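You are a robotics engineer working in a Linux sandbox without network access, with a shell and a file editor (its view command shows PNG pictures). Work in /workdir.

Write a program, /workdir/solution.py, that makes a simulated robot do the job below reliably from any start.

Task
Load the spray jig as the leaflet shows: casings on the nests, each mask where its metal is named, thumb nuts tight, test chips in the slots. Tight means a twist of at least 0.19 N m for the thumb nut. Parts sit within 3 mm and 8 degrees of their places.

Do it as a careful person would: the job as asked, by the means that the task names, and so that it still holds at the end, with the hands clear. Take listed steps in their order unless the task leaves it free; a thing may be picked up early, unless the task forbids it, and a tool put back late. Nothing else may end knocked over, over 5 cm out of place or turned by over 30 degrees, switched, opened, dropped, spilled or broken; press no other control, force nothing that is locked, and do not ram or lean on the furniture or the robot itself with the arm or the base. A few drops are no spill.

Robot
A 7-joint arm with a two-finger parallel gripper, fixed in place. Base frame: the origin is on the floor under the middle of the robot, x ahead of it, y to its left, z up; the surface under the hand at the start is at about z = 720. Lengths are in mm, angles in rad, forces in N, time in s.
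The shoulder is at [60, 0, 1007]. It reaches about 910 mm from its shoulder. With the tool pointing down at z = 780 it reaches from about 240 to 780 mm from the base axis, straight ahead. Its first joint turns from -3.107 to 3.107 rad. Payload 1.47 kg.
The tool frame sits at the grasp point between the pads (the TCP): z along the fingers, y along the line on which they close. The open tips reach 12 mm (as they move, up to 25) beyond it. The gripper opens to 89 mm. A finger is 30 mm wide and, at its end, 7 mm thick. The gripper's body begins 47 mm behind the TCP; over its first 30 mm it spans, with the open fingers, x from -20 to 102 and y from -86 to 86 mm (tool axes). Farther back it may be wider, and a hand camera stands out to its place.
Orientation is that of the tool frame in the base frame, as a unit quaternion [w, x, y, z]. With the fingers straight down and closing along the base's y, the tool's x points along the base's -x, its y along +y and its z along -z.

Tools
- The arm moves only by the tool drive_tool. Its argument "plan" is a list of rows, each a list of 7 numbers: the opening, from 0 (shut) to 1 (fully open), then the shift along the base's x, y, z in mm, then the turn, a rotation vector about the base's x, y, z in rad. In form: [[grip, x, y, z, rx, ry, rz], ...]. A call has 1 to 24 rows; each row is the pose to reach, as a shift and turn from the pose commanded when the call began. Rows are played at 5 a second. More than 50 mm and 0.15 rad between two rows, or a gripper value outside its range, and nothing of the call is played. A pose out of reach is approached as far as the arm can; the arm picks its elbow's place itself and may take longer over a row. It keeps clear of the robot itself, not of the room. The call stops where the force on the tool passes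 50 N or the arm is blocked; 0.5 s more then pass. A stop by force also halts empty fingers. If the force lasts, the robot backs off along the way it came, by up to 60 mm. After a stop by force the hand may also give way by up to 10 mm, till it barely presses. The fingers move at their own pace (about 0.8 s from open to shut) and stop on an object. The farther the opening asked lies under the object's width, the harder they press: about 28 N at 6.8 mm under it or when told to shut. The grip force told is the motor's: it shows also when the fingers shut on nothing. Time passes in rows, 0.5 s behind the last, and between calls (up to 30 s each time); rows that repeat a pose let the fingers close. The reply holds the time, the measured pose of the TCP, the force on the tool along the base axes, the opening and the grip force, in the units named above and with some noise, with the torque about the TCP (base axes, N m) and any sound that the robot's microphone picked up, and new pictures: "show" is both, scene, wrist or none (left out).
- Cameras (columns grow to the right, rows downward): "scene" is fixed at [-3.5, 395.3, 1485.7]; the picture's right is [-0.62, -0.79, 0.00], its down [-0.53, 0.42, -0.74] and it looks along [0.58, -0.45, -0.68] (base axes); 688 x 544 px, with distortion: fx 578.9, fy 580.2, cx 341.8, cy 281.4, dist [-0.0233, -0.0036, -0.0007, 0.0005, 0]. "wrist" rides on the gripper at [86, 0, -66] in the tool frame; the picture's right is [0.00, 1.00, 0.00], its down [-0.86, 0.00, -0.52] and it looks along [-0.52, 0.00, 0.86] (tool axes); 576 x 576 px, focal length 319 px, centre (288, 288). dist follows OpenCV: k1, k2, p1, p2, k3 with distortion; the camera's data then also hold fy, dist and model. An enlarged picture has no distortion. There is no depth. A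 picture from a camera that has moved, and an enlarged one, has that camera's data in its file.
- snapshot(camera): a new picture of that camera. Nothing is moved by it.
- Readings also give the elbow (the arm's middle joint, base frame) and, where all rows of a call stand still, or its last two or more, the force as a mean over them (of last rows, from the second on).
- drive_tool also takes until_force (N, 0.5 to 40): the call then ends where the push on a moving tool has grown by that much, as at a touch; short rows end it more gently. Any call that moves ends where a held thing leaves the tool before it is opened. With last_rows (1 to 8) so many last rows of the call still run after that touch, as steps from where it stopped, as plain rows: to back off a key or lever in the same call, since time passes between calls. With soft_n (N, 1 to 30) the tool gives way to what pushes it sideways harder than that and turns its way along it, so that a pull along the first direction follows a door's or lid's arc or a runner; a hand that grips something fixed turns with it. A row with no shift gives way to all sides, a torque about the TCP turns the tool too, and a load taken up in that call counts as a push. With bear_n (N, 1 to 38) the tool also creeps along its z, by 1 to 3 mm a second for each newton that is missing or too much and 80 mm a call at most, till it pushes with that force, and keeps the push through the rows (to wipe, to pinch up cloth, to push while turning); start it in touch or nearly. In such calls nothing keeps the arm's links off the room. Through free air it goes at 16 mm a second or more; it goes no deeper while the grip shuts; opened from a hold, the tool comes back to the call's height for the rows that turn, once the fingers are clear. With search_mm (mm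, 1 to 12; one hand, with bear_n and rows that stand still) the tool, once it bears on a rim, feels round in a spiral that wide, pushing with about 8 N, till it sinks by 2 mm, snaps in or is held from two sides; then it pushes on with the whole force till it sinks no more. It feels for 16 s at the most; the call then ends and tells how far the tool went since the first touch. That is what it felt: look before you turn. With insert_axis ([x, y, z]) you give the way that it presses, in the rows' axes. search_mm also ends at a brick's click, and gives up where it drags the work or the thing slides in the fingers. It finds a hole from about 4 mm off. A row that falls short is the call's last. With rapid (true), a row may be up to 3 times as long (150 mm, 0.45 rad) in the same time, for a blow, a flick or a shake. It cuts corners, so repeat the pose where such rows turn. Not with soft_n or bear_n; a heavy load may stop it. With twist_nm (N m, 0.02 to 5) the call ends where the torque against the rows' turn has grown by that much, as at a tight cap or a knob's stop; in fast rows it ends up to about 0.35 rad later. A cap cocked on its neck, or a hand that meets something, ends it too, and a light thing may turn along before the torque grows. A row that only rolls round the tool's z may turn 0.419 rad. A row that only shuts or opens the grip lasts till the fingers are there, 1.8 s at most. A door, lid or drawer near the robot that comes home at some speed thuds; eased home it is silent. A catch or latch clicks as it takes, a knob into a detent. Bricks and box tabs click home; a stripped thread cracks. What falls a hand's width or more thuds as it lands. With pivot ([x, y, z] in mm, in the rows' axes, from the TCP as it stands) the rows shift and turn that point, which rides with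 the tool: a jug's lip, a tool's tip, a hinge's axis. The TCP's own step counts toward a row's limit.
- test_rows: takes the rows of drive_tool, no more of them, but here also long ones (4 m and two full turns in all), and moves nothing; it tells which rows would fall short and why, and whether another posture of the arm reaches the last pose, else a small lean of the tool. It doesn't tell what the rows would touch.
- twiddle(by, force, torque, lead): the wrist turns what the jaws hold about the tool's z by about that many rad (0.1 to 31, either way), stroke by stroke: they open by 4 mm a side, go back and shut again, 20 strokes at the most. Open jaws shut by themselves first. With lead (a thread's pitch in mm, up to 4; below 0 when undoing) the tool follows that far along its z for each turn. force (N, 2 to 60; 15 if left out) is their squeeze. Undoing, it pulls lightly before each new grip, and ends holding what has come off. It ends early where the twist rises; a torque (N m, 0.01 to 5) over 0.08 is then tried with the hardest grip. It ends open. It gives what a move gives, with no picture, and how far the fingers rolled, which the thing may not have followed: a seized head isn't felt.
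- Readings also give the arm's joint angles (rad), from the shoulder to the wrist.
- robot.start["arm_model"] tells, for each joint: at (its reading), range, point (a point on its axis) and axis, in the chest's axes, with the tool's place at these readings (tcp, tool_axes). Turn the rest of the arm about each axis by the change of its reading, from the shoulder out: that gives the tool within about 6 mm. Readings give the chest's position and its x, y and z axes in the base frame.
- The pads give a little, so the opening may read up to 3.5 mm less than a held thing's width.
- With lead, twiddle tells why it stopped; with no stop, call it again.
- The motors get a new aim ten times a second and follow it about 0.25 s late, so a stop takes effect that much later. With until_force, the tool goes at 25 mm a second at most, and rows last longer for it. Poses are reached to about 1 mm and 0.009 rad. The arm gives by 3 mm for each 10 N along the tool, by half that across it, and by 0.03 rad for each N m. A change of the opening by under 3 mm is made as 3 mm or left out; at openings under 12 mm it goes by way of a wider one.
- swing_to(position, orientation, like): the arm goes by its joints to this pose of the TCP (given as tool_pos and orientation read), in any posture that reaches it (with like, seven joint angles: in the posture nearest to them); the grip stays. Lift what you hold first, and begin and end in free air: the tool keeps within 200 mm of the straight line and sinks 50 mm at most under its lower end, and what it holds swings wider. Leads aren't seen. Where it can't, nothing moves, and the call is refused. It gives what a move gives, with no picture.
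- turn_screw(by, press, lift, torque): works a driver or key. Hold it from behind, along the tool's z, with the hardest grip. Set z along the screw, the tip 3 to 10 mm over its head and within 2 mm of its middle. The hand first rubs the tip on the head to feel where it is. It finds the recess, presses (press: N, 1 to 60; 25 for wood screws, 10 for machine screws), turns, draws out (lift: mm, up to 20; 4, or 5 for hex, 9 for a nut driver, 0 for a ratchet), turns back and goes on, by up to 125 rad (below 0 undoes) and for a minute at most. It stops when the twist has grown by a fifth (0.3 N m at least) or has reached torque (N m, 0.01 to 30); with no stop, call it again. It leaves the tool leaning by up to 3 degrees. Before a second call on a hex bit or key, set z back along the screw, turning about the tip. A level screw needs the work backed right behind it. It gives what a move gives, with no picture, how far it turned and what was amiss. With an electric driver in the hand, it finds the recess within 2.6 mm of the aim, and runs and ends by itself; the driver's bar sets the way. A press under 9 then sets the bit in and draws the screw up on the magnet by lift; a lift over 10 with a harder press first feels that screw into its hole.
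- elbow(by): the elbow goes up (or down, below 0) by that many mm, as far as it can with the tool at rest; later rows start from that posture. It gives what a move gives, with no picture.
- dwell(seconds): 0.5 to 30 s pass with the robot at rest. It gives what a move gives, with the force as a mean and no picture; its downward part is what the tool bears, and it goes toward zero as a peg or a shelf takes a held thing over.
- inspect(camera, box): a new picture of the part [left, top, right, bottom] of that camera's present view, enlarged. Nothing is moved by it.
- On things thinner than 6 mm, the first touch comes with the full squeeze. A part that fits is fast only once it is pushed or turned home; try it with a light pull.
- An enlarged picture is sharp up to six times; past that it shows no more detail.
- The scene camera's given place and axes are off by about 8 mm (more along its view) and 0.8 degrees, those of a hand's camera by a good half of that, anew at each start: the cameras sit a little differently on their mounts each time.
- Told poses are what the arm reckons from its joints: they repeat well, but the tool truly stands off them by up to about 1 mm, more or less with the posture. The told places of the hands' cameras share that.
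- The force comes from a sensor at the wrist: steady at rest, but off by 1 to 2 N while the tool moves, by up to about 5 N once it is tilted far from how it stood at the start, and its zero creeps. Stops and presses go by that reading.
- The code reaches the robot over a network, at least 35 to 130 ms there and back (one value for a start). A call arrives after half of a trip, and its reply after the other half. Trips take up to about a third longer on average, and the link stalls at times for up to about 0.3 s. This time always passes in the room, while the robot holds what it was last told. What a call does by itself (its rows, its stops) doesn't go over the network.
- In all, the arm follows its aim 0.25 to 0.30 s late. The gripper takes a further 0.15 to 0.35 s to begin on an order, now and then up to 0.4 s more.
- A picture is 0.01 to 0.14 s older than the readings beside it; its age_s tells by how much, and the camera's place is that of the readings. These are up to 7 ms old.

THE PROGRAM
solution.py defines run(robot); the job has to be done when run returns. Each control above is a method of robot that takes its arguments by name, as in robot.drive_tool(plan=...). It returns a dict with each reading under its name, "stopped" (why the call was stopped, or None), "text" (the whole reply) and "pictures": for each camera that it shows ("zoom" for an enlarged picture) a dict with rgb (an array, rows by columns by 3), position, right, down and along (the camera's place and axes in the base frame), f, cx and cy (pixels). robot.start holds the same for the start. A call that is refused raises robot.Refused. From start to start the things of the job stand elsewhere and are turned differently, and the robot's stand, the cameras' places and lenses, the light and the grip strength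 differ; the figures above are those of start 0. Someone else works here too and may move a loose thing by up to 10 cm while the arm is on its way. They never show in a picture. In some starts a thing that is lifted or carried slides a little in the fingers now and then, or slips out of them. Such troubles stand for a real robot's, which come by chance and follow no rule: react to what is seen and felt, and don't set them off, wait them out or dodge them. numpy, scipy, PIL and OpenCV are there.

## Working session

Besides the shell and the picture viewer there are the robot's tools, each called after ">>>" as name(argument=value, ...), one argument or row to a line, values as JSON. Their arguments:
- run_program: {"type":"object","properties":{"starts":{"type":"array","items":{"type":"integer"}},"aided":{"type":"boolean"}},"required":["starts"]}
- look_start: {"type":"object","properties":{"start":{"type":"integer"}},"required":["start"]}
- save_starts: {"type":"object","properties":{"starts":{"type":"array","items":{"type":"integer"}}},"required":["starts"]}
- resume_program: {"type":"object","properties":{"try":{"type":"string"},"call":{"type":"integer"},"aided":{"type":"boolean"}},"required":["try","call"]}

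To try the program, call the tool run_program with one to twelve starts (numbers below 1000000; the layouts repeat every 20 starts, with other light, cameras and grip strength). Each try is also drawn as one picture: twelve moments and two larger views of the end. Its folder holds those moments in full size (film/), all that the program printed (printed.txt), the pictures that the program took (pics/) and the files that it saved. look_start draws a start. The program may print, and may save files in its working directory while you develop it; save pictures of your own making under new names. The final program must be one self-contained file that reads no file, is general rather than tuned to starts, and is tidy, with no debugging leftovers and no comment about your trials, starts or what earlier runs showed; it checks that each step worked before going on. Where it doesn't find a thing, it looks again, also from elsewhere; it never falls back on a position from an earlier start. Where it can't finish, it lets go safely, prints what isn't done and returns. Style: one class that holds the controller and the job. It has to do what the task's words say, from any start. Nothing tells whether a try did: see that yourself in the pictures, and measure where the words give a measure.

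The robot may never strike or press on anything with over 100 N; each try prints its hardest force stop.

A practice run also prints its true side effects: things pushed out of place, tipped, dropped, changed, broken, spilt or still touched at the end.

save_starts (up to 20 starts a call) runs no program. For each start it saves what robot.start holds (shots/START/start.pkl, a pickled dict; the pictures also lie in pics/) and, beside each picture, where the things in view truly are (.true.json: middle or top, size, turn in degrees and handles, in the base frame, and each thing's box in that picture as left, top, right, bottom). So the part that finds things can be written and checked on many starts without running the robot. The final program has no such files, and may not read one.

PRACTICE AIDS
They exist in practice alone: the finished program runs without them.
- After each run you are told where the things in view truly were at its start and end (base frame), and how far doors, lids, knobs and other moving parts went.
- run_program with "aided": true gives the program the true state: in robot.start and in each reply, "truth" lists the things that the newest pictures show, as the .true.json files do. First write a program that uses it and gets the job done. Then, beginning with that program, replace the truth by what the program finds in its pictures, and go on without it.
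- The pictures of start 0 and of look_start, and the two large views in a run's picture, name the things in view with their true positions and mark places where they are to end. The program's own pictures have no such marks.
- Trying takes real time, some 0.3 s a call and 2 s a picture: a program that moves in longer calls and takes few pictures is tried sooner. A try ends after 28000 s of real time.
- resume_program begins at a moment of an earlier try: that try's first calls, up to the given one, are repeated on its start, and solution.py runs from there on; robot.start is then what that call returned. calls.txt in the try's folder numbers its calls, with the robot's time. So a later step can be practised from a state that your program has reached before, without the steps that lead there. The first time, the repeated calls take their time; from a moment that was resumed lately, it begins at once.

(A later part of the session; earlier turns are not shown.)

```bash
cd /workdir && sed -n 1,420p work/ctl.py
```

```text
# ---------------------------------------------------------------- the robot at work

FULL_OPENING = 89.0
ROOM_TO_GRIP = 10.0      # how much wider than a part the jaws open
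ROOM_TO_LET_GO = 6.0
WRIST_BACK = 247.0       # from the TCP to the middle of the wrist
WRIST_REACH = 700.0      # from the shoulder to the wrist, with the arm stretched
WRIST_NEAR = 360.0       # and with the arm folded
MAT_THICKNESS = 8.0
CELL = 2.0               # of the height map
FINAL_TWISTS = (0.34, 0.32, 0.3)     # N m, well over the 0.19 asked for; the lower ones for a weak grip
NUT_WIDTH = 26.0
THREAD_RUN = 6.0         # from where a nut catches down to the mask
MOST_MISHAPS = 30
PLAN_LIMITS = (5.2, 7.5, np.inf)     # a plan that costs more gives way to one with a stopover
TURNED_OVER = pose(turn=np.pi * X)
SEARCH_REACH = 70.0      # how far round a spot a part is sought from close by
# Where a part is tried in turn, ahead of and beside the place that the camera gives.
SEARCH_PATTERN = ((0, 0), (0, 0), (1, 0), (-1, 0), (0, 1), (0, -1), (2, 0), (-2, 0), (3, 0), (-3, 0))


def heading_of(tool):
    """The level direction in which the hand's camera stands out."""
    return np.arctan2(tool[..., 0, 1], -tool[..., 1, 1])


def hand_pose(position, heading, lean):
    """Fingers down, then leaning so that the camera's side rises."""
    out = towards(heading)
    return frame(position, np.cross(out, Z), np.sin(lean) * out - np.cos(lean) * Z)


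def wrist_of(tool):
    return tool[..., :3, 3] - WRIST_BACK * tool[..., :3, 2]


def solids_of(thing):
    return [apply(thing.pose, solid) for solid in thing.kind.solids]


def pose_of(seat):
    return seat.base.pose @ seat.offset if seat.base else seat.offset


def make_seat(kind, base, offset, depth=0.0):
    """A place for a part, on the jig or the holder, or (with no base) on the mat. The part is
    guided over the last depth mm of its way down."""
    return SimpleNamespace(kind=kind, base=base, offset=offset, depth=depth, done=False)


def make_goal(seat, turn, cost=0.0):
    return SimpleNamespace(seat=seat, turn=turn, pose=pose_of(seat) @ turn, cost=cost)


def lies_flat(part):
    return np.ptp(apply(part.pose, part.kind.points)[:, 2]) < 7


def on_its_nose(kind, placed):
    return kind is CASING and placed[2, 0] < -0.7


def holds_on(kind, placed):
    """Each grip on a part in this pose, with each pose of the tool that can take it."""
    holds = []
    for hold, side in product(kind.grips, (1, -1)):
        across = side * placed[:3, :3] @ hold.axis
        if abs(across[2]) < 0.7:
            plumb = frame(apply(placed, hold.centre), across, across * across[2] - Z)
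            holds += [(hold, plumb @ pose(turn=lean * Y)) for lean in np.arange(-0.64, 1.3, 0.08)]
    return holds


def bites(hold, tool, placed):
    """Shifts of the tool, in its own axes, that put the pads on the part; the best come first."""
    tip = reach_of_tips(hold.width)
    shifts = lattice((-4, 0, -tip - 4), (4, 0, -tip + 12), 1) * (3, 1, 1)
    wall = apply(inv(tool) @ placed, hold.wall) - shifts[:, None]
    bitten = hold.length * ((np.abs(wall[..., 0]) < 15) & (wall[..., 2] < tip)).mean(axis=1)
    costs = 0.25 * np.maximum(10 - bitten, 0) + 0.03 * (hold.length - bitten) + 0.03 * np.abs(shifts[:, 0])
    costs += 0.004 * shifts[:, 2] + 0.1
    return [SimpleNamespace(shift=shifts[i], cost=costs[i]) for i in np.argsort(costs) if bitten[i] > 2.5]


def clear_bites(options, width, room, tool, height, gap):
    """Those of the bites with which the hand, shut or opened by room, stays so far over the height map."""
    if not options:
        return []
    points = apply(tool, np.vstack([hand_points(width), hand_points(width + room)]))
    shifts = np.array([bite.shift for bite in options]) @ tool[:3, :3].T
    points = points[points[:, 2] < height(points).max() + 45] + shifts[:, None]
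    gaps = (points[..., 2] - height(points)).min(axis=1, initial=99)
    return [bite for bite, least in zip(options, gaps) if least > gap]


class JigLoader:
    """Finds the jig and the parts, and moves the parts onto it one by one.

    A step that goes wrong raises RuntimeError; the job then takes stock and tries again.
    """

    def __init__(self, robot):
        self.robot = robot
        self.reading = robot.start
        self.aim = self.tool
        self.opening = FULL_OPENING
        self.shoulder = np.array(robot.start["chest position"]) + 60 * X
        self.mount = inv(self.tool) @ self.told_camera(robot.start["pictures"]["wrist"])
        self.level = 720.0 + MAT_THICKNESS
        self.mat = None
        self.jig = self.holder = None
        self.seats, self.holder_seats, self.parts = [], [], []
        self.bare = []
        self.tried = np.zeros((0, 4, 4))
        self.held = None
        self.astray = None
        self.mishaps = 0
        self.random = np.random.default_rng(0)

    # ------------------------------------------------------------ the job

    def run(self):
        try:
            self.find_mat()
            self.find_jig()
            self.take_stock()
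            self.work()
        except Exception as trouble:
            print("Giving up:", trouble)
        self.finish()

    def work(self):
        """Fill the seats stage by stage; check the jig after each stage and after each mishap."""
        checked = STAGES[0]
        while True:
            try:
                if self.astray:
                    self.recover()
                stage = next((stage for stage in STAGES if self.open_seats(stage)), "done")
                stray = next((part for part in self.parts
                              if not part.seat and self.over_jig(part.pose, part.kind.radius / 2)), None)
                if stray:
                    # A mask that has landed on the jig may have shifted casings, so it is laid aside.
                    self.transfer(stray, [] if stage == "mask" else self.open_seats(stage))
                elif stage != checked:
                    self.check_jig()
                    checked = stage
                elif stage == "done":
                    return
                else:
                    self.do_step(self.open_seats(stage))
            except (RuntimeError, self.robot.Refused) as trouble:
                print("Trying again:", trouble)
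                self.mishaps += 1
                if self.mishaps > MOST_MISHAPS:
                    raise
                self.astray, checked = self.astray or SimpleNamespace(kind=None), None

    def open_seats(self, stage):
        return [seat for seat in self.seats if seat.kind.name.endswith(stage) and not seat.done]

    def do_step(self, seats):
        for seat in seats:
            if self.part_on(seat):
                self.screw_down(self.part_on(seat))
                return
        loose = [part for part in self.parts
                 if any(seat.kind is part.kind for seat in seats) and not self.is_loaded(part)]
        if not loose:
            raise RuntimeError(f"no {seats[0].kind.name} is in sight")
        part = min(loose, key=lambda part: norm(part.pose[:2, 3] - self.jig.pose[:2, 3])
                   + self.random.uniform(0, 5 * self.mishaps))
        self.transfer(part, seats)

    def transfer(self, part, seats):
        """Put a part on one of the seats that suits it, or else down beside the jig."""
        plan = self.plan(part, [seat for seat in seats if seat.kind is part.kind and not self.part_on(seat)])
        self.pick(part, plan)
        self.put(plan.goal.seat, plan.goal.turn)

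    def is_loaded(self, part):
        return part.seat is not None and part.seat.base is self.jig

    def over_jig(self, placed, margin=0):
        at = apply(inv(self.jig.pose), placed[:3, 3])
        return np.all((at > JIG.points.min(axis=0) - margin)[:2] & (at < JIG.points.max(axis=0) + margin)[:2])

    def part_on(self, seat):
        return next((part for part in self.parts if part.seat is seat), None)

    def check_jig(self):
        """See from above that every part on the jig that is not covered still sits in its place."""
        view = self.look_at(self.jig.pose[:3, 3], 250, lean=0.45)
        self.follow(self.jig, view)
        for part in filter(self.is_loaded, self.parts):
            points = apply(part.pose, part.kind.points)
            hidden = np.mean(self.height_map(2, but=part)(points) > points[:, 2].max())
            if hidden < 0.25 and not self.sits(part, view):
                self.lose(part, f"a {part.kind.name} is off its place")

    def lose(self, part, reason):
        """Forget a part, note where to look for it, and break off the present step."""
        if part.seat:
            part.seat.done = False
        self.parts = [other for other in self.parts if other is not part]
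        self.astray = part
        raise RuntimeError(reason)

    def recover(self):
        self.free_hand()
        lost, self.astray = self.astray, None
        if not (lost.kind and self.search_near(lost.kind, lost.pose[:3, 3])):
            self.take_stock()

    def free_hand(self):
        """Set down whatever is held, and get the open hand up and clear."""
        if self.held:
            self.set_aside()
        self.jaws(min(max(self.opening, self.reading["opening"] + 6), FULL_OPENING))
        self.move(nudged(self.aim, max(0, self.level + 95 - self.aim[2, 3]) * Z), 20)

    def finish(self):
        try:
            self.free_hand()
            if self.jig:
                self.travel(self.viewpoint(self.jig.pose[:3, 3], 330))
        except (RuntimeError, self.robot.Refused) as trouble:
            print("The hand could not be cleared:", trouble)
        missing = [seat.kind.name for seat in self.seats if not seat.done]
        if missing or not self.seats:
            print("Not done:", ", ".join(missing) or "anything")
        else:
            print("The jig is loaded.")

    # ------------------------------------------------------------ moving

    @property
    def tool(self):
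        w, x, y, z = self.reading["orientation"]
        return pose(self.reading["tool_pos"], Rotation.from_quat([x, y, z, w]).as_rotvec())

    def drive(self, poses, **options):
        """Play the poses as rows. Tells whether the tool got to the last of them."""
        for first in range(0, len(poses), 20):
            batch = poses[first:first + 20]
            rows = [[self.opening / FULL_OPENING, *(goal - self.aim)[:3, 3].tolist(),
                     *turn_of(goal @ inv(self.aim)).tolist()] for goal in batch]
            self.reading = self.robot.drive_tool(plan=rows, **options)
            miss, twist = (self.tool - batch[-1])[:3, 3], turn_of(self.tool @ inv(batch[-1]))
            arrived = not self.reading["stopped"] and norm(miss) < 5 and norm(twist) < 0.05
            steered = arrived and "bear_n" not in options
            self.aim = nudged(batch[-1], 0.25 * miss, 0.25 * twist) if steered else self.tool
            self.check_held()
            if not arrived:
                return False
        return True

    def check_held(self):
        if self.held and self.reading["opening"] < self.held.width - 5.5:
            part, inside, self.held = self.held.part, self.held.inside, None
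            part.pose = self.tool @ inside
            self.lose(part, f"the {part.kind.name} slipped out of the fingers")

    def blend(self, start, goal):
        """The poses on the way to goal, by share; the wrist turns the way it has room for."""
        swing = wrapped(self.bearing(goal) - self.bearing(start))
        spin = wrapped(heading_of(goal) - heading_of(start))
        roll = self.reading["joint angles"][6] + wrapped(
            self.bearing(start) - self.bearing(self.aim) - heading_of(start) + heading_of(self.aim))
        if abs(spin) > 0.3:
            spin = min((spin + extra for extra in (0, 2 * np.pi, -2 * np.pi)),
                       key=lambda spin: abs(roll + swing - spin))
        tilt = turn_of(pose(turn=-spin * Z) @ goal @ inv(start))
        shift = (goal - start)[:3, 3]

        def at(share):
            return nudged(nudged(start, share * shift, share * tilt), turn=share * spin * Z)

        return at, abs(spin) + norm(tilt)

    def bearing(self, tool):
        out = wrist_of(tool) - self.shoulder
        return np.arctan2(out[..., 1], out[..., 0])

    def stretch(self, tool):
        return norm(wrist_of(tool) - self.shoulder, axis=-1)

    def rows_to(self, goal, step):
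        at, turn = self.blend(self.aim, goal)
        count = int(max(norm((goal - self.aim)[:3, 3]) / step, turn / 0.135)) + 1
        return [at((row + 1) / count) for row in range(count)]

    def move(self, goal, step=40):
        for _ in range(2):
            if self.drive(self.rows_to(goal, step) + [goal]):
                return
            if self.reading["stopped"]:
                break
        raise RuntimeError(self.reading["stopped"] or "the arm fell short of a pose")

    def square_up(self):
        """If the arm has wound itself up, lift the hand high and swing into the plain posture."""
        first, _, upper_arm, _, forearm, wrist, _ = self.reading["joint angles"]
        if abs(first) < 2 and abs(upper_arm) < 0.6 and abs(forearm) < 2 and wrist > 0:
            return
        self.drive(self.rows_to(nudged(self.aim, max(0, self.level + 230 - self.aim[2, 3]) * Z), 30))
        goal = self.viewpoint(self.mat.mean(axis=0), 330)
        bearing = float(self.bearing(goal))
        x, y, z, w = Rotation.from_matrix(goal[:3, :3]).as_quat().tolist()
        with suppress(self.robot.Refused):
            self.reading = self.robot.swing_to(position=goal[:3, 3].tolist(), orientation=[w, x, y, z],
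                                               like=[bearing, 0.2, 0, 1.7, 0, 1.3, bearing])
            self.aim = self.tool

    def feel_to(self, goal, step=2.0, force=4):
        """Move slowly till something is touched. Tells how far from the goal the tool ended."""
        self.drive(self.rows_to(goal, step), until_force=force)
        return norm((self.tool - goal)[:3, 3])

    def jaws(self, opening):
        self.opening = float(opening)
        self.drive([self.aim] * 2)

    def strain(self, tools):
        """How awkward tool poses are for the arm; infinite where it cannot take them."""
        stretch, out = self.stretch(tools), (wrist_of(tools) - self.shoulder) * (1, 1, 0)
        spread = norm(out, axis=-1)
        tilt = np.arccos(np.clip(-tools[..., 2, 2], -1, 1))
        roll = np.abs(wrapped(heading_of(tools) - self.bearing(tools)))
        cost = tilt * (1 + tilt) + 4 * np.abs(tools[..., 2, 1]) + 0.15 * roll ** 2
        cost += (np.maximum(stretch - WRIST_REACH + 15, 0) + np.maximum(WRIST_NEAR - spread, 0)) / 50
        # Fingers in line with the forearm may flip the wrist, and a low camera sees badly.
        cost += 15 * np.maximum((tools[..., :3, 2] * unit(out)).sum(axis=-1) - 0.4, 0)
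        cost += 8 * np.maximum(-tools[..., 2, 0] - 0.4, 0)
        possible = (stretch < WRIST_REACH) & (spread > WRIST_NEAR - 80) & (roll < 2.25) & (tilt < 1.25)
        return np.where(possible, cost, np.inf)

    def things(self):
        return [thing for thing in (self.jig, self.holder, *self.parts) if thing]

    def part_solids(self):
        return [solid for part in self.parts for solid in solids_of(part)]

    def height_map(self, margin, but=None):
        """A function that gives the top of whatever stands within margin of points. A margin
        below 0 shrinks things instead."""
        corner = self.mat.min(axis=0)[:2] - 300
        top = np.full(((self.mat.max(axis=0)[:2] + 300 - corner) / CELL).astype(int)[::-1],
                      self.level - MAT_THICKNESS, np.float32)
        bodies = [apply(thing.pose, body) for thing in self.things() if thing is not but
                  for body in thing.kind.solids + [loop for loop, _ in thing.kind.marks]]
        for body in [self.mat * (1, 1, 0) + self.level * Z] + sorted(bodies, key=lambda body: body[:, 2].max()):
            cells = ((body[:, :2] - corner) / CELL).round().astype(np.int32)
            cv2.fillConvexPoly(top, cv2.convexHull(cells), max(float(body[:, 2].max()), self.level))
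        # The leaflet leans away behind the mat.
        behind = corner[0] + CELL * np.arange(top.shape[1]) - self.mat[:, 0].max() - 15
        top = np.maximum(top, self.level + np.minimum(2.5 * behind, 160).astype(np.float32))
        disc = cv2.getStructuringElement(cv2.MORPH_ELLIPSE, (2 * round(abs(margin) / CELL) + 1,) * 2)
        top = cv2.dilate(top, disc) if margin > 0 else cv2.erode(top, disc)

        def height(points):
            cells = np.clip(((points[..., :2] - corner) / CELL + 0.5).astype(int), 0, np.array(top.shape[::-1]) - 1)
            return top[cells[..., 1], cells[..., 0]]

        return height

    def lowest(self, tool, cloud, height):
        """The least height of the TCP at which the cloud, given in the tool's axes, is clear."""
        points = apply(tool, cloud)
        return tool[2, 3] + (height(points) - points[:, 2]).max()

    def travel(self, goal):
        """Take the empty hand to a pose, well over everything on the way."""
        self.square_up()
        rows = self.rows_to(goal, 40)
        height, cloud = self.height_map(12), hand_points(self.opening)
        safe = max(self.lowest(row, cloud, height) for row in [self.aim] + rows) + 25
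        for end in (self.aim, goal):
            if end[2, 3] < safe - 1:
                self.move(nudged(end, (safe - end[2, 3]) * Z))
        self.move(goal)

    def carry(self, goal):
        """Take the held part to just over the goal: low, and round things rather than over them."""
        height = self.height_map(6, but=self.held.part)
        load = apply(self.held.inside, self.held.part.kind.body)
        cloud = np.vstack([hand_points(self.held.width), load])
        start = self.aim
        at, _ = self.blend(start, goal)

        def leg(first, last):
            count = int(max(norm((last - first)[:2, 3]) / 9, 10 * norm(turn_of(last @ inv(first))))) + 2
            way, _ = self.blend(first, last)
            tools = [way(share) for share in np.linspace(0, 1, count)]
            z = max(self.lowest(tool, cloud, height) for tool in tools) + 10
            stretch = self.stretch(np.array([nudged(tool, (z - tool[2, 3]) * Z) for tool in tools]))
            awkward = np.maximum(stretch - WRIST_REACH - 3, WRIST_NEAR - stretch).clip(0).max()
            drop = z + apply(last, cloud)[:, 2].min() - last[2, 3] - self.level
            clutter = np.mean([height(apply(tool, load)) > self.level + 5 for tool in tools])
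            cost = (norm((last - first)[:2, 3]) + 15) * (1 + (drop / 15) ** 2 + 30 * clutter)
            return SimpleNamespace(end=last, z=z, cost=cost + 1e4 * awkward)

        def detours(middle, share):
            return [nudged(at(share), (middle - at(share))[:3, 3] + offset)
                    for radius in (55, 90, 130, 170) for offset in arc((0, 0), radius, 0, 0, 315, 8)]

        routes = [[leg(start, goal)]]
        exits = sorted((leg(start, via) for via in detours(start, 0.1)), key=lambda way: way.cost)[:6]
        for last in sorted((SimpleNamespace(via=via, way=leg(via, goal)) for via in detours(goal, 1)),
                           key=lambda entry: entry.way.cost)[:6]:
            routes.append([leg(start, last.via), last.way])
            routes += [[first, leg(first.end, last.via), last.way] for first in exits]
        for way in min(routes, key=lambda route: sum(way.cost for way in route)):
            for end, step in ((self.aim, 12), (way.end, 28)):
                self.move(nudged(end, (way.z - end[2, 3]) * Z), step)
        self.move(nudged(goal, (self.lowest(goal, cloud, height) + 8 - goal[2, 3]) * Z), 12)

    # ------------------------------------------------------------ looking
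```

```bash
cd /workdir && sed -n 421,800p work/ctl.py
```

```text
    @staticmethod
    def told_camera(picture):
        return frame(picture["position"], np.array(picture["down"]), np.array(picture["along"]))

    def look(self, box=None):
        """A picture from the hand, or an enlarged part of it; the hand itself is blanked out."""
        if box is None:
            picture = self.robot.snapshot(camera="wrist")["pictures"]["wrist"]
        else:
            picture = self.robot.inspect(camera="wrist", box=box)["pictures"]["zoom"]
        view = make_view(picture, self.tool @ self.mount)
        view.tool = self.tool
        hand = hand_solids(self.reading["opening"] - 2)
        return without(view, [apply(self.tool, solid) for solid in hand])

    def viewpoint(self, point, distance, heading=0.0, lean=0.3):
        """The tool's pose for looking at a point, or the nearest to it within reach."""
        tool = hand_pose((0, 0, 0), heading, lean)
        gaze = (tool @ self.mount)[:3, :3] @ unit(np.array([0, -0.24, 1]))
        tool[:3, 3] = point - distance * gaze - (tool @ self.mount)[:3, 3]
        tool[2, 3] = max(tool[2, 3], self.level + 100)
        if self.stretch(tool) < WRIST_NEAR and lean > -0.3:
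            return self.viewpoint(point, distance, heading, lean - 0.05)
        while self.stretch(tool) > WRIST_REACH - 10:
            tool[:3, 3] += 5 * unit(self.shoulder - tool[:3, 3]) * (1, 1, 0)
        return tool

    def look_at(self, point, distance, heading=0.0, lean=0.3):
        self.travel(self.viewpoint(point, distance, heading, lean))
        return self.look()

    def mat_in(self, views):
        """The corners of the rectangle round the mat's green in these views."""
        points = []
        for view in views:
            green = cv2.morphologyEx(greens(view) * view.clear, cv2.MORPH_OPEN, np.ones((5, 5), np.uint8))
            count, labels, stats, _ = cv2.connectedComponentsWithStats(green)
            areas = stats[:, cv2.CC_STAT_AREA] * (np.arange(count) > 0)
            rows, columns = np.nonzero((areas > max(0.15 * areas.max(), 500))[labels])
            points.append(onto_level(view, np.column_stack([columns, rows]), self.level))
        points = np.vstack(points)[:, :2].astype(np.float32)
        points = points[norm(points, axis=1) < 1100]
        if len(points) < 500:
            return None
        return np.column_stack([cv2.boxPoints(cv2.minAreaRect(points)), np.full(4, self.level)])

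    def find_mat(self):
        picture = self.robot.start["pictures"]["scene"]
        self.mat = self.mat_in([make_view(picture, self.told_camera(picture))])
        if self.mat is None:
            # Take what lies within reach ahead, and let the hand's camera go over it.
            self.mat = rectangle((self.shoulder[0] + 520, 0), 200, 430, self.level)
        self.jaws(FULL_OPENING)
        self.drive(self.rows_to(self.viewpoint(self.mat.mean(axis=0), 330), 40))

    def overview(self, shift=(0, 0, 0), lean=0.3):
        """Pictures from high over the mat, from one end of it to the other."""
        length = max((self.mat[1] - self.mat[0], self.mat[2] - self.mat[1]), key=norm)
        spots = [self.mat.mean(axis=0) + share * length + shift for share in (-0.29, 0, 0.29)]
        if norm(spots[0] - self.aim[:3, 3]) > norm(spots[-1] - self.aim[:3, 3]):
            spots.reverse()
        if self.opening < FULL_OPENING:
            self.jaws(FULL_OPENING)
        return [self.look_at(spot, 330, lean=lean) for spot in spots]

    def find_jig(self):
        """Find the jig, and use it to measure how the hand's camera truly sits on its mount."""
        for shift in (0 * X, -70 * X, 40 * X):
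            views = self.overview(shift)
            best = SimpleNamespace(score=0)
            for view, rise in product(views, (-20, 0, 20)):
                spot = onto_level(view, view.centre * (1, 0.76), self.level + rise)[0]
                _, guess = scan(view, JIG, [pose(spot, yaw * Z) for yaw in np.arange(0, np.pi, 0.06)], 150)[0]
                for turn in spins(2):
                    found, score = refine([view], JIG, guess @ turn, (10, 10, 15, 0.01, 0.01, 0.05), 6)
                    if score > best.score:
                        best = SimpleNamespace(score=score, pose=frame(found[:3, 3], found[:3, 1], Z), view=view)
            if best.score > 0.7 and self.calibrate(best.pose, views):
                for view in views:
                    view.camera = view.tool @ self.mount
                self.mat = self.mat_in(views)
                self.lay_out_seats(best.view)
                return
        raise RuntimeError("the jig was not found")

    def calibrate(self, jig, overview):
        views = overview + [self.look_at(jig[:3, 3], 215, heading, lean)
                            for heading, lean in ((-1.4, 0), (0, 0.42), (0, -0.25), (1.4, 0))]
        mount = self.mount

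        def placing(index, values):
            camera = views[index].tool @ mount @ pose(values[4:7], values[7:])
            return inv(camera) @ nudged(jig, values[:3], values[3] * Z)

        for reach in (14, 6, 2):
            values, score = adjust(views, JIG, placing, (10, 10, 15, 0.03, 6, 6, 6, 0.012, 0.012, 0.012), reach)
            jig, mount = nudged(jig, values[:3], values[3] * Z), mount @ pose(values[4:7], values[7:])
        if score < 0.75:
            return False
        self.mount, self.level = mount, jig[2, 3]
        self.jig = SimpleNamespace(kind=JIG, pose=jig)
        return True

    def lay_out_seats(self, view):
        """Each station's label has the colour of the metal that it names."""
        labels = [colour_of(view, [apply(self.jig.pose, rectangle((LABEL_X, y), 5, 24, 10.2))]) for y in STATIONS]
        masks = min(permutations(MASKS), key=lambda order: sum(
            norm(label[1:] - mask.colour[1:3]) for label, mask in zip(labels, order)))
        for y, mask in zip(STATIONS, masks):
            self.seats += [make_seat(CASING, self.jig, turn @ pose((28, y * turn[1, 1], 22)), 10.5) for turn in spins(2)]
            self.seats += [make_seat(mask, self.jig, pose((0, y, 21)), 19),
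                           make_seat(NUT, self.jig, pose((0, y, 46)), 1.5)]
        self.seats += [make_seat(CHIP, self.jig, pose((0, y, 32)), 13.7) for y in SLOTS]

    def follow(self, base, view):
        """Bring the pose of the jig or the holder, and of what sits on it, up to date."""
        view = without(view, self.part_solids())
        fits = [refine([view], base.kind, nudged(base.pose, shift), (1.5, 1.5, 0.3, 0, 0, 0.008), 2.5)
                for shift in (0 * X, *arc((0, 0), 3, 0, 0, 300, 6))]
        found, score = max(fits, key=lambda fit: fit[1] - 0.03 * norm((fit[0] - base.pose)[:3, 3]))
        if score < 0.45:
            return
        for part in self.parts:
            if part.seat and part.seat.base is base:
                part.pose = found @ inv(base.pose) @ part.pose
        base.pose = found

    def candidates(self, view, kind, guesses, spacing=50):
        """Spots in the view where the thing's colour and outline show: (score, pose), best first."""
        alike = cv2.blur((colour_gap(colours(view), kind.colour) < 2) * view.clear.astype(np.float32), (13, 13))
        alike = cv2.dilate(alike, np.ones((spacing, spacing), np.uint8))
        found = []
        for spot in lattice(self.mat.min(axis=0) - (100, 75, 0), self.mat.max(axis=0) + (25, 75, 0), spacing):
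            if sample(alike, project(view, spot)[None, None], cv2.BORDER_CONSTANT)[0, 0] > 0.4:
                score, guess = scan(view, kind, [nudged(guess, spot) for guess in guesses], 0.58 * spacing)[0]
                if score > 0.45 and colour_gap(colour_of(view, [apply(guess, kind.points)]), kind.colour) < 2.6:
                    found.append((score, guess))
        return sorted(found, key=lambda entry: -entry[0])

    def is_new(self, kind, found):
        """Whether a thing could stand so without being inside one that is known."""
        cores = [apply(inv(found), thing.pose[:3, 3]) for thing in (self.holder, *self.parts) if thing]
        return all(np.any(np.abs(core) > kind.points.max(axis=0) + 2) for core in cores)

    def find_upright(self, views, kind, count):
        """Poses of up to count things of a kind that stand upright beside the jig."""
        guesses = [resting(kind, -Z, yaw, 0 * Z) for yaw in yaws(kind)]
        entries = [(score, guess, view) for view in views for score, guess in self.candidates(view, kind, guesses)]
        poses, needed = [], min(kind.sure - 0.06, 0.69)
        for score, guess, view in sorted(entries, key=lambda entry: -entry[0]):
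            if len(poses) == count or score < needed or self.over_jig(guess) or not self.is_new(kind, guess):
                continue
            if all(norm((guess - other)[:3, 3]) > 22 for other in poses):
                found, score = refine([view], kind, guess, (5, 5, 0, 0, 0, 0.15), 4)
                if score > needed:
                    poses.append(found)
        return poses

    def lacking(self, kind):
        return sum(seat.kind is kind for seat in self.seats) - sum(part.kind is kind for part in self.parts)

    def take_stock(self):
        """Find anew every part that is not on the jig; look from elsewhere while any is lacking."""
        self.parts = [part for part in self.parts if self.is_loaded(part) or part.inspected]
        for shift, lean in ((0 * X, 0.3), (-110 * X, 0.3), (50 * X, 0.55)):
            views = self.overview(shift, lean)
            self.find_jig_again(views[1])
            self.find_holder(views)
            for kind in (*MASKS, CASING, NUT):
                if self.lacking(kind):
                    for found in self.find_upright(views, kind, self.lacking(kind)):
                        self.add_part(kind, found)
            for kind in (*MASKS, CASING, NUT, CHIP):
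                if self.lacking(kind):
                    self.search_odd(views, kind)
                for y in (-100, 0, 100):
                    if self.lacking(kind) and self.mishaps:
                        self.search_near(kind, apply(self.jig.pose, y * Y))
            if not any(self.lacking(seat.kind) for seat in self.seats):
                # The first pictures, less the parts, tell later on what only looks like a part.
                self.bare = self.bare or [without(view, self.part_solids()) for view in views]
                return

    def find_jig_again(self, view):
        """Catch up with a jig that has been pushed farther than following it allows for."""
        view = without(view, self.part_solids())
        spread = (5, 5, 0, 0, 0, 0.05)
        before = refine([view], JIG, self.jig.pose, spread, 4)
        _, guess = scan(view, JIG, [nudged(self.jig.pose, turn=yaw * Z) for yaw in np.arange(-0.9, 0.9, 0.05)], 110)[0]
        found, score = max(before, refine([view], JIG, guess, spread, 6), key=lambda entry: entry[1])
        if score > 0.5:
            for part in self.parts:
                if self.is_loaded(part):
                    part.pose = found @ inv(self.jig.pose) @ part.pose
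            self.jig.pose = found

    def find_holder(self, views):
        """Find the chips' holder, and see which of its slots have a chip."""
        if not self.holder:
            for found in self.find_upright(views, HOLDER, 1):
                self.holder = SimpleNamespace(kind=HOLDER, pose=found)
                self.holder_seats = [make_seat(CHIP, self.holder, pose((x, 0, 14)), 15) for x in (-25, 25)]
        empty = [seat for seat in self.holder_seats if not self.part_on(seat)]
        if empty and self.lacking(CHIP):
            view = self.look_at(self.holder.pose[:3, 3], 190, lean=-0.15)
            self.follow(self.holder, view)
            for seat in empty:
                found, score = refine([view], CHIP_HEAD, pose_of(seat), (1, 1, 0, 0, 0, 0.03), 2)
                if score > 0.62 and self.lacking(CHIP):
                    self.add_part(CHIP, found, seat)

    def add_part(self, kind, found, seat=None, inspected=False):
        self.parts.append(SimpleNamespace(kind=kind, pose=found, seat=seat, inspected=inspected))

    def among_known(self, view, kind):
        """The view for seeking one more part of a kind: blind to the others of that kind, to the
        edges of all known things and to what these hide."""
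        view = without(view, [solid for part in self.parts if part.kind is kind for solid in solids_of(part)])
        view.ground = self.height_map(-2)
        for thing in self.things():
            points, _ = outline(thing.kind, apply(inv(thing.pose), view.camera[:3, 3]), 0.8)
            points = apply(thing.pose, points)
            for uv in np.clip(project(view, points[in_sight(view, points)]), -9, 4000):
                cv2.circle(view.clear, uv.round().astype(int).tolist(), 2, 0, -1)
        return view

    def search_odd(self, views, kind):
        """Look for parts that lie askew, upside down or on top of something."""
        guesses = all_ways(kind, 5 * Z)[::5]
        entries = [entry for view in views
                   for entry in self.candidates(self.among_known(view, kind), kind, guesses, 70)]
        tried = []
        for _, guess in sorted(entries, key=lambda entry: -entry[0]):
            spot = guess[:3, 3]
            if self.lacking(kind) and len(tried) < 3 and self.is_new(kind, guess) and all(
                    norm(spot - other) > 45 for other in tried):
                tried.append(spot)
                self.search_near(kind, spot)

    def search_near(self, kind, spot):
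        """Look at a spot from three sides for a part that lies any way. Tells if it was found."""
        spot = np.array([spot[0], spot[1], self.level + 10])
        if self.opening < FULL_OPENING:
            self.jaws(FULL_OPENING)
        ahead = np.arctan2(spot[1], spot[0])
        views = [self.look_at(spot, 190, ahead + heading, lean)
                 for heading, lean in ((-1.1, 0), (1.1, 0), (0, 0.45))]
        self.follow(self.jig, views[-1])
        views = [self.among_known(view, kind) for view in views]
        for seat in self.seats:
            if seat.kind is kind and not self.part_on(seat) and norm(pose_of(seat)[:2, 3] - spot[:2]) < SEARCH_REACH:
                start = nudged(pose_of(seat), -THREAD_RUN / 2 * (kind is NUT) * Z)
                found, score = refine(views, CHIP_HEAD if kind is CHIP else kind, start,
                                      (3, 3, 3, 0.1, 0.1, 0.1), 4)
                if score > 0.52 and self.is_seated(kind, found, seat):
                    self.add_part(kind, found, seat)
                    seat.done = kind is not NUT
                    return True
        found = self.identify(views, kind, spot)
        if found is not None:
            self.add_part(kind, self.laid_to_rest(views, kind, found), inspected=True)
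        return found is not None

    def laid_to_rest(self, views, kind, found):
        """The pose made level, if the part lies just about level on what is under it."""
        if kind is NUT and abs(found[2, 2]) < 0.95:
            # Of all the frames that fit a lying nut, take the one whose x points down.
            found = frame(found[:3, 3], np.cross(Z, found[:3, 2]), found[:3, 2])
        down = max((X, Y, Z, -X, -Y, -Z), key=lambda down: -found[2, :3] @ down)
        level = nudged(found, turn=np.cross(found[:3, :3] @ down, -Z))
        points = apply(level, kind.points)
        gap = points[:, 2].min() - self.height_map(0)(level[:3, 3])
        if -found[2, :3] @ down < np.cos(0.25) or abs(gap) > 3.5:
            return found
        level, score = refine(views, kind, nudged(level, -gap * Z), (3, 3, 0, 0, 0, 0.1), 2)
        return level if score > refine(views, kind, found, (1, 1, 0, 0, 0, 0.01), 1)[1] - 0.12 else found

    def identify(self, views, kind, spot):
        """The pose of a part near the spot that all the views bear out, or None."""
        guesses, ground, support = all_ways(kind, spot), views[0].ground, self.height_map(2)

        def sunk_in(view, guess):
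            slides = np.arange(-80, 30, 1.5)[:, None] * unit((guess - view.camera)[:3, 3])
            points = apply(guess, kind.points) + slides[:, None]
            return nudged(guess, slides[np.argmax((points[..., 2] < ground(points)).any(axis=1))])

        def fitted(found):
            for span in (6, 2.5, 1.5):
                found, score = refine(views, kind, found, (5, 5, 5, 0.3, 0.3, 0.3), span)
            # It neither sinks in nor floats, has the right colour and was not there from the first.
            points, body = apply(found, kind.points), apply(found, kind.body)
            unrest = max((ground(points) - points[:, 2]).max(), (body[:, 2] - support(body)).min())
            colour = np.median([colour_of(view, [points]) for view in views], axis=0)
            before = max([refine([view], kind, found, (1, 1, 0, 0, 0, 0.02), 1.5)[1] for view in self.bare] + [0])
            score -= 0.04 * max(unrest - 2, 0) + (colour_gap(colour, kind.colour) > 3) + max(before - 0.45, 0)
            return SimpleNamespace(pose=found, score=score, merit=evidence(views, kind, found, score))

        trials = [sunk_in(view, guess) for view in views
                  for _, guess in scan(view, kind, guesses, SEARCH_REACH)[:40]]
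        trials.sort(key=lambda trial: -sum(scan(view, kind, [trial], 5)[0][0] for view in views))
        fits = sorted(map(fitted, trials[:20]), key=lambda fit: -fit.score)
        # Turned over, or by a third, a part may look much the same.
        for turns in (spins(3)[1:], [TURNED_OVER]):
            fits += [fitted(sunk_in(views[-1], fit.pose @ turn)) for fit in fits[:3] for turn in turns]
            fits.sort(key=lambda fit: -fit.score)
        best = max(fits, key=lambda fit: fit.merit)
        # In the open a part shows all of its outline; against the jig some of it is lost.
        needed = 0.68 if self.over_jig(best.pose, kind.radius) else kind.sure
        return best.pose if fits[0].score > needed else None

    def is_seated(self, kind, found, seat):
        wanted = pose_of(seat)
        if kind is NUT:
            # A nut may be anywhere along its thread.
            wanted = nudged(wanted, np.clip(found[2, 3] - wanted[2, 3], -THREAD_RUN, 0) * Z)
        distance, turn = misfit(kind, found, wanted)
        return distance < 2.5 and turn < 0.13

    def sits(self, part, view):
        """Whether the view shows the part in its seat."""
        kind = CHIP_HEAD if part.kind is CHIP else part.kind
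        above = [solid for other in self.parts if other is not part and other.pose[2, 3] > part.pose[2, 3] + 5
                 for solid in solids_of(other)]
        found, score = refine([without(view, above)], kind, part.pose, (2, 2, 0.7, 0.04, 0.04, 0.1), 3)
        return score > 0.55 and self.is_seated(part.kind, found, part.seat)

    def see_in_hand(self):
        """Measure how the held part lies in the fingers. Tells whether that succeeded."""
        held = self.held
        kind, expected = held.part.kind, self.tool @ held.inside
        wrist = self.robot.start["pictures"]["wrist"]
        uv = project(make_view(wrist, self.tool @ self.mount), apply(expected, kind.points))
        half = int(min(np.ptp(uv, axis=0).max() / 2 + 30, 280))
        middle = np.clip((uv.min(axis=0) + uv.max(axis=0)) / 2, half, wrist["rgb"].shape[0] - half).astype(int)
        view = self.look([int(edge) for edge in (*(middle - half), *(middle + half))])
        across, along = self.tool[:3, 1], self.tool[:3, 2]
        guesses = [nudged(expected, slide * along, turn * across)
                   for slide in (0, 4, 8, -4) for turn in np.arange(-0.75, 0.8, 0.15)]
        starts = [expected] + [guess for _, guess in scan(view, kind, guesses, 9, along)[:4]]
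        spread = np.array([2, 1, 2, 0.03, 0.08, 0.015 if kind is CHIP else 0.05])
        axes = frame(apply(expected, held.centre), across, across * across[2] - Z)
        fits = [refine([view], kind, start, spread, 2, axes) for start in starts]
        best = int(np.argmax([score + 0.05 * (index == 0) for index, (_, score) in enumerate(fits)]))
        found, score = fits[best]
        # A small part's size tells little of its distance, so a small level shift is not believed.
        shift, ray = apply(inv(axes) @ found, held.centre)[0], unit((found - view.camera)[:3, 3])
        if (kind is NUT or kind is CHIP) and abs(shift) < 2.5 and abs(ray @ axes[:3, 0]) > 0.45:
            start = nudged(found, -shift * ray / (ray @ axes[:3, 0]))
            axes[:3, 3] = apply(start, held.centre)
            found, _ = refine([view], kind, start, spread * (0, 1, 1, 1, 1, 1), 1.5, axes)
        if score > 0.5:
            held.inside = inv(self.tool) @ found
        held.part.pose = self.tool @ held.inside
        return score > 0.5

    # ------------------------------------------------------------ planning

    def free_spots(self, part, count=4):
        """Spots on the mat with room for the part and the hand, the handiest first."""
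        low, high, edge = self.mat.min(axis=0), self.mat.max(axis=0), np.array([35, 35, 0])
        spots, around = lattice(low + edge, high - edge, 12), lattice(low - edge, high + edge, 6)
        taken = around[self.height_map(2, but=part)(around) > self.level + 1]
        room = KDTree(taken).query(spots)[0] - part.kind.radius
        span = norm(spots[:, :2] - self.shoulder[:2], axis=1)
        cost = norm(spots - part.pose[:3, 3], axis=1) + 4 * (np.abs(span - 560) - 60).clip(0)
        cost += 4 * (70 - room).clip(0) + 40 * (30 - room).clip(0)
        chosen = []
        for spot in spots[np.argsort(cost)]:
            if len(chosen) < count and all(norm(spot - other) > 90 for other in chosen):
                chosen.append(spot * (1, 1, 0) + self.level * Z)
        return chosen

    def stopovers(self, part):
        """Places where a part may be set down to be gripped anew, grouped as its rests are."""
        kind, spots = part.kind, self.free_spots(part)
        groups = [[make_goal(make_seat(kind, None, resting(kind, down, yaw, spot)), np.eye(4),
                             0.3 * rank + 1.2 * (np.abs(down).max() < 0.99))
                   for rank, spot in enumerate(spots) for down in downs
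                   for yaw in np.arange(12) * np.pi / 6] for downs in kind.rests]
```

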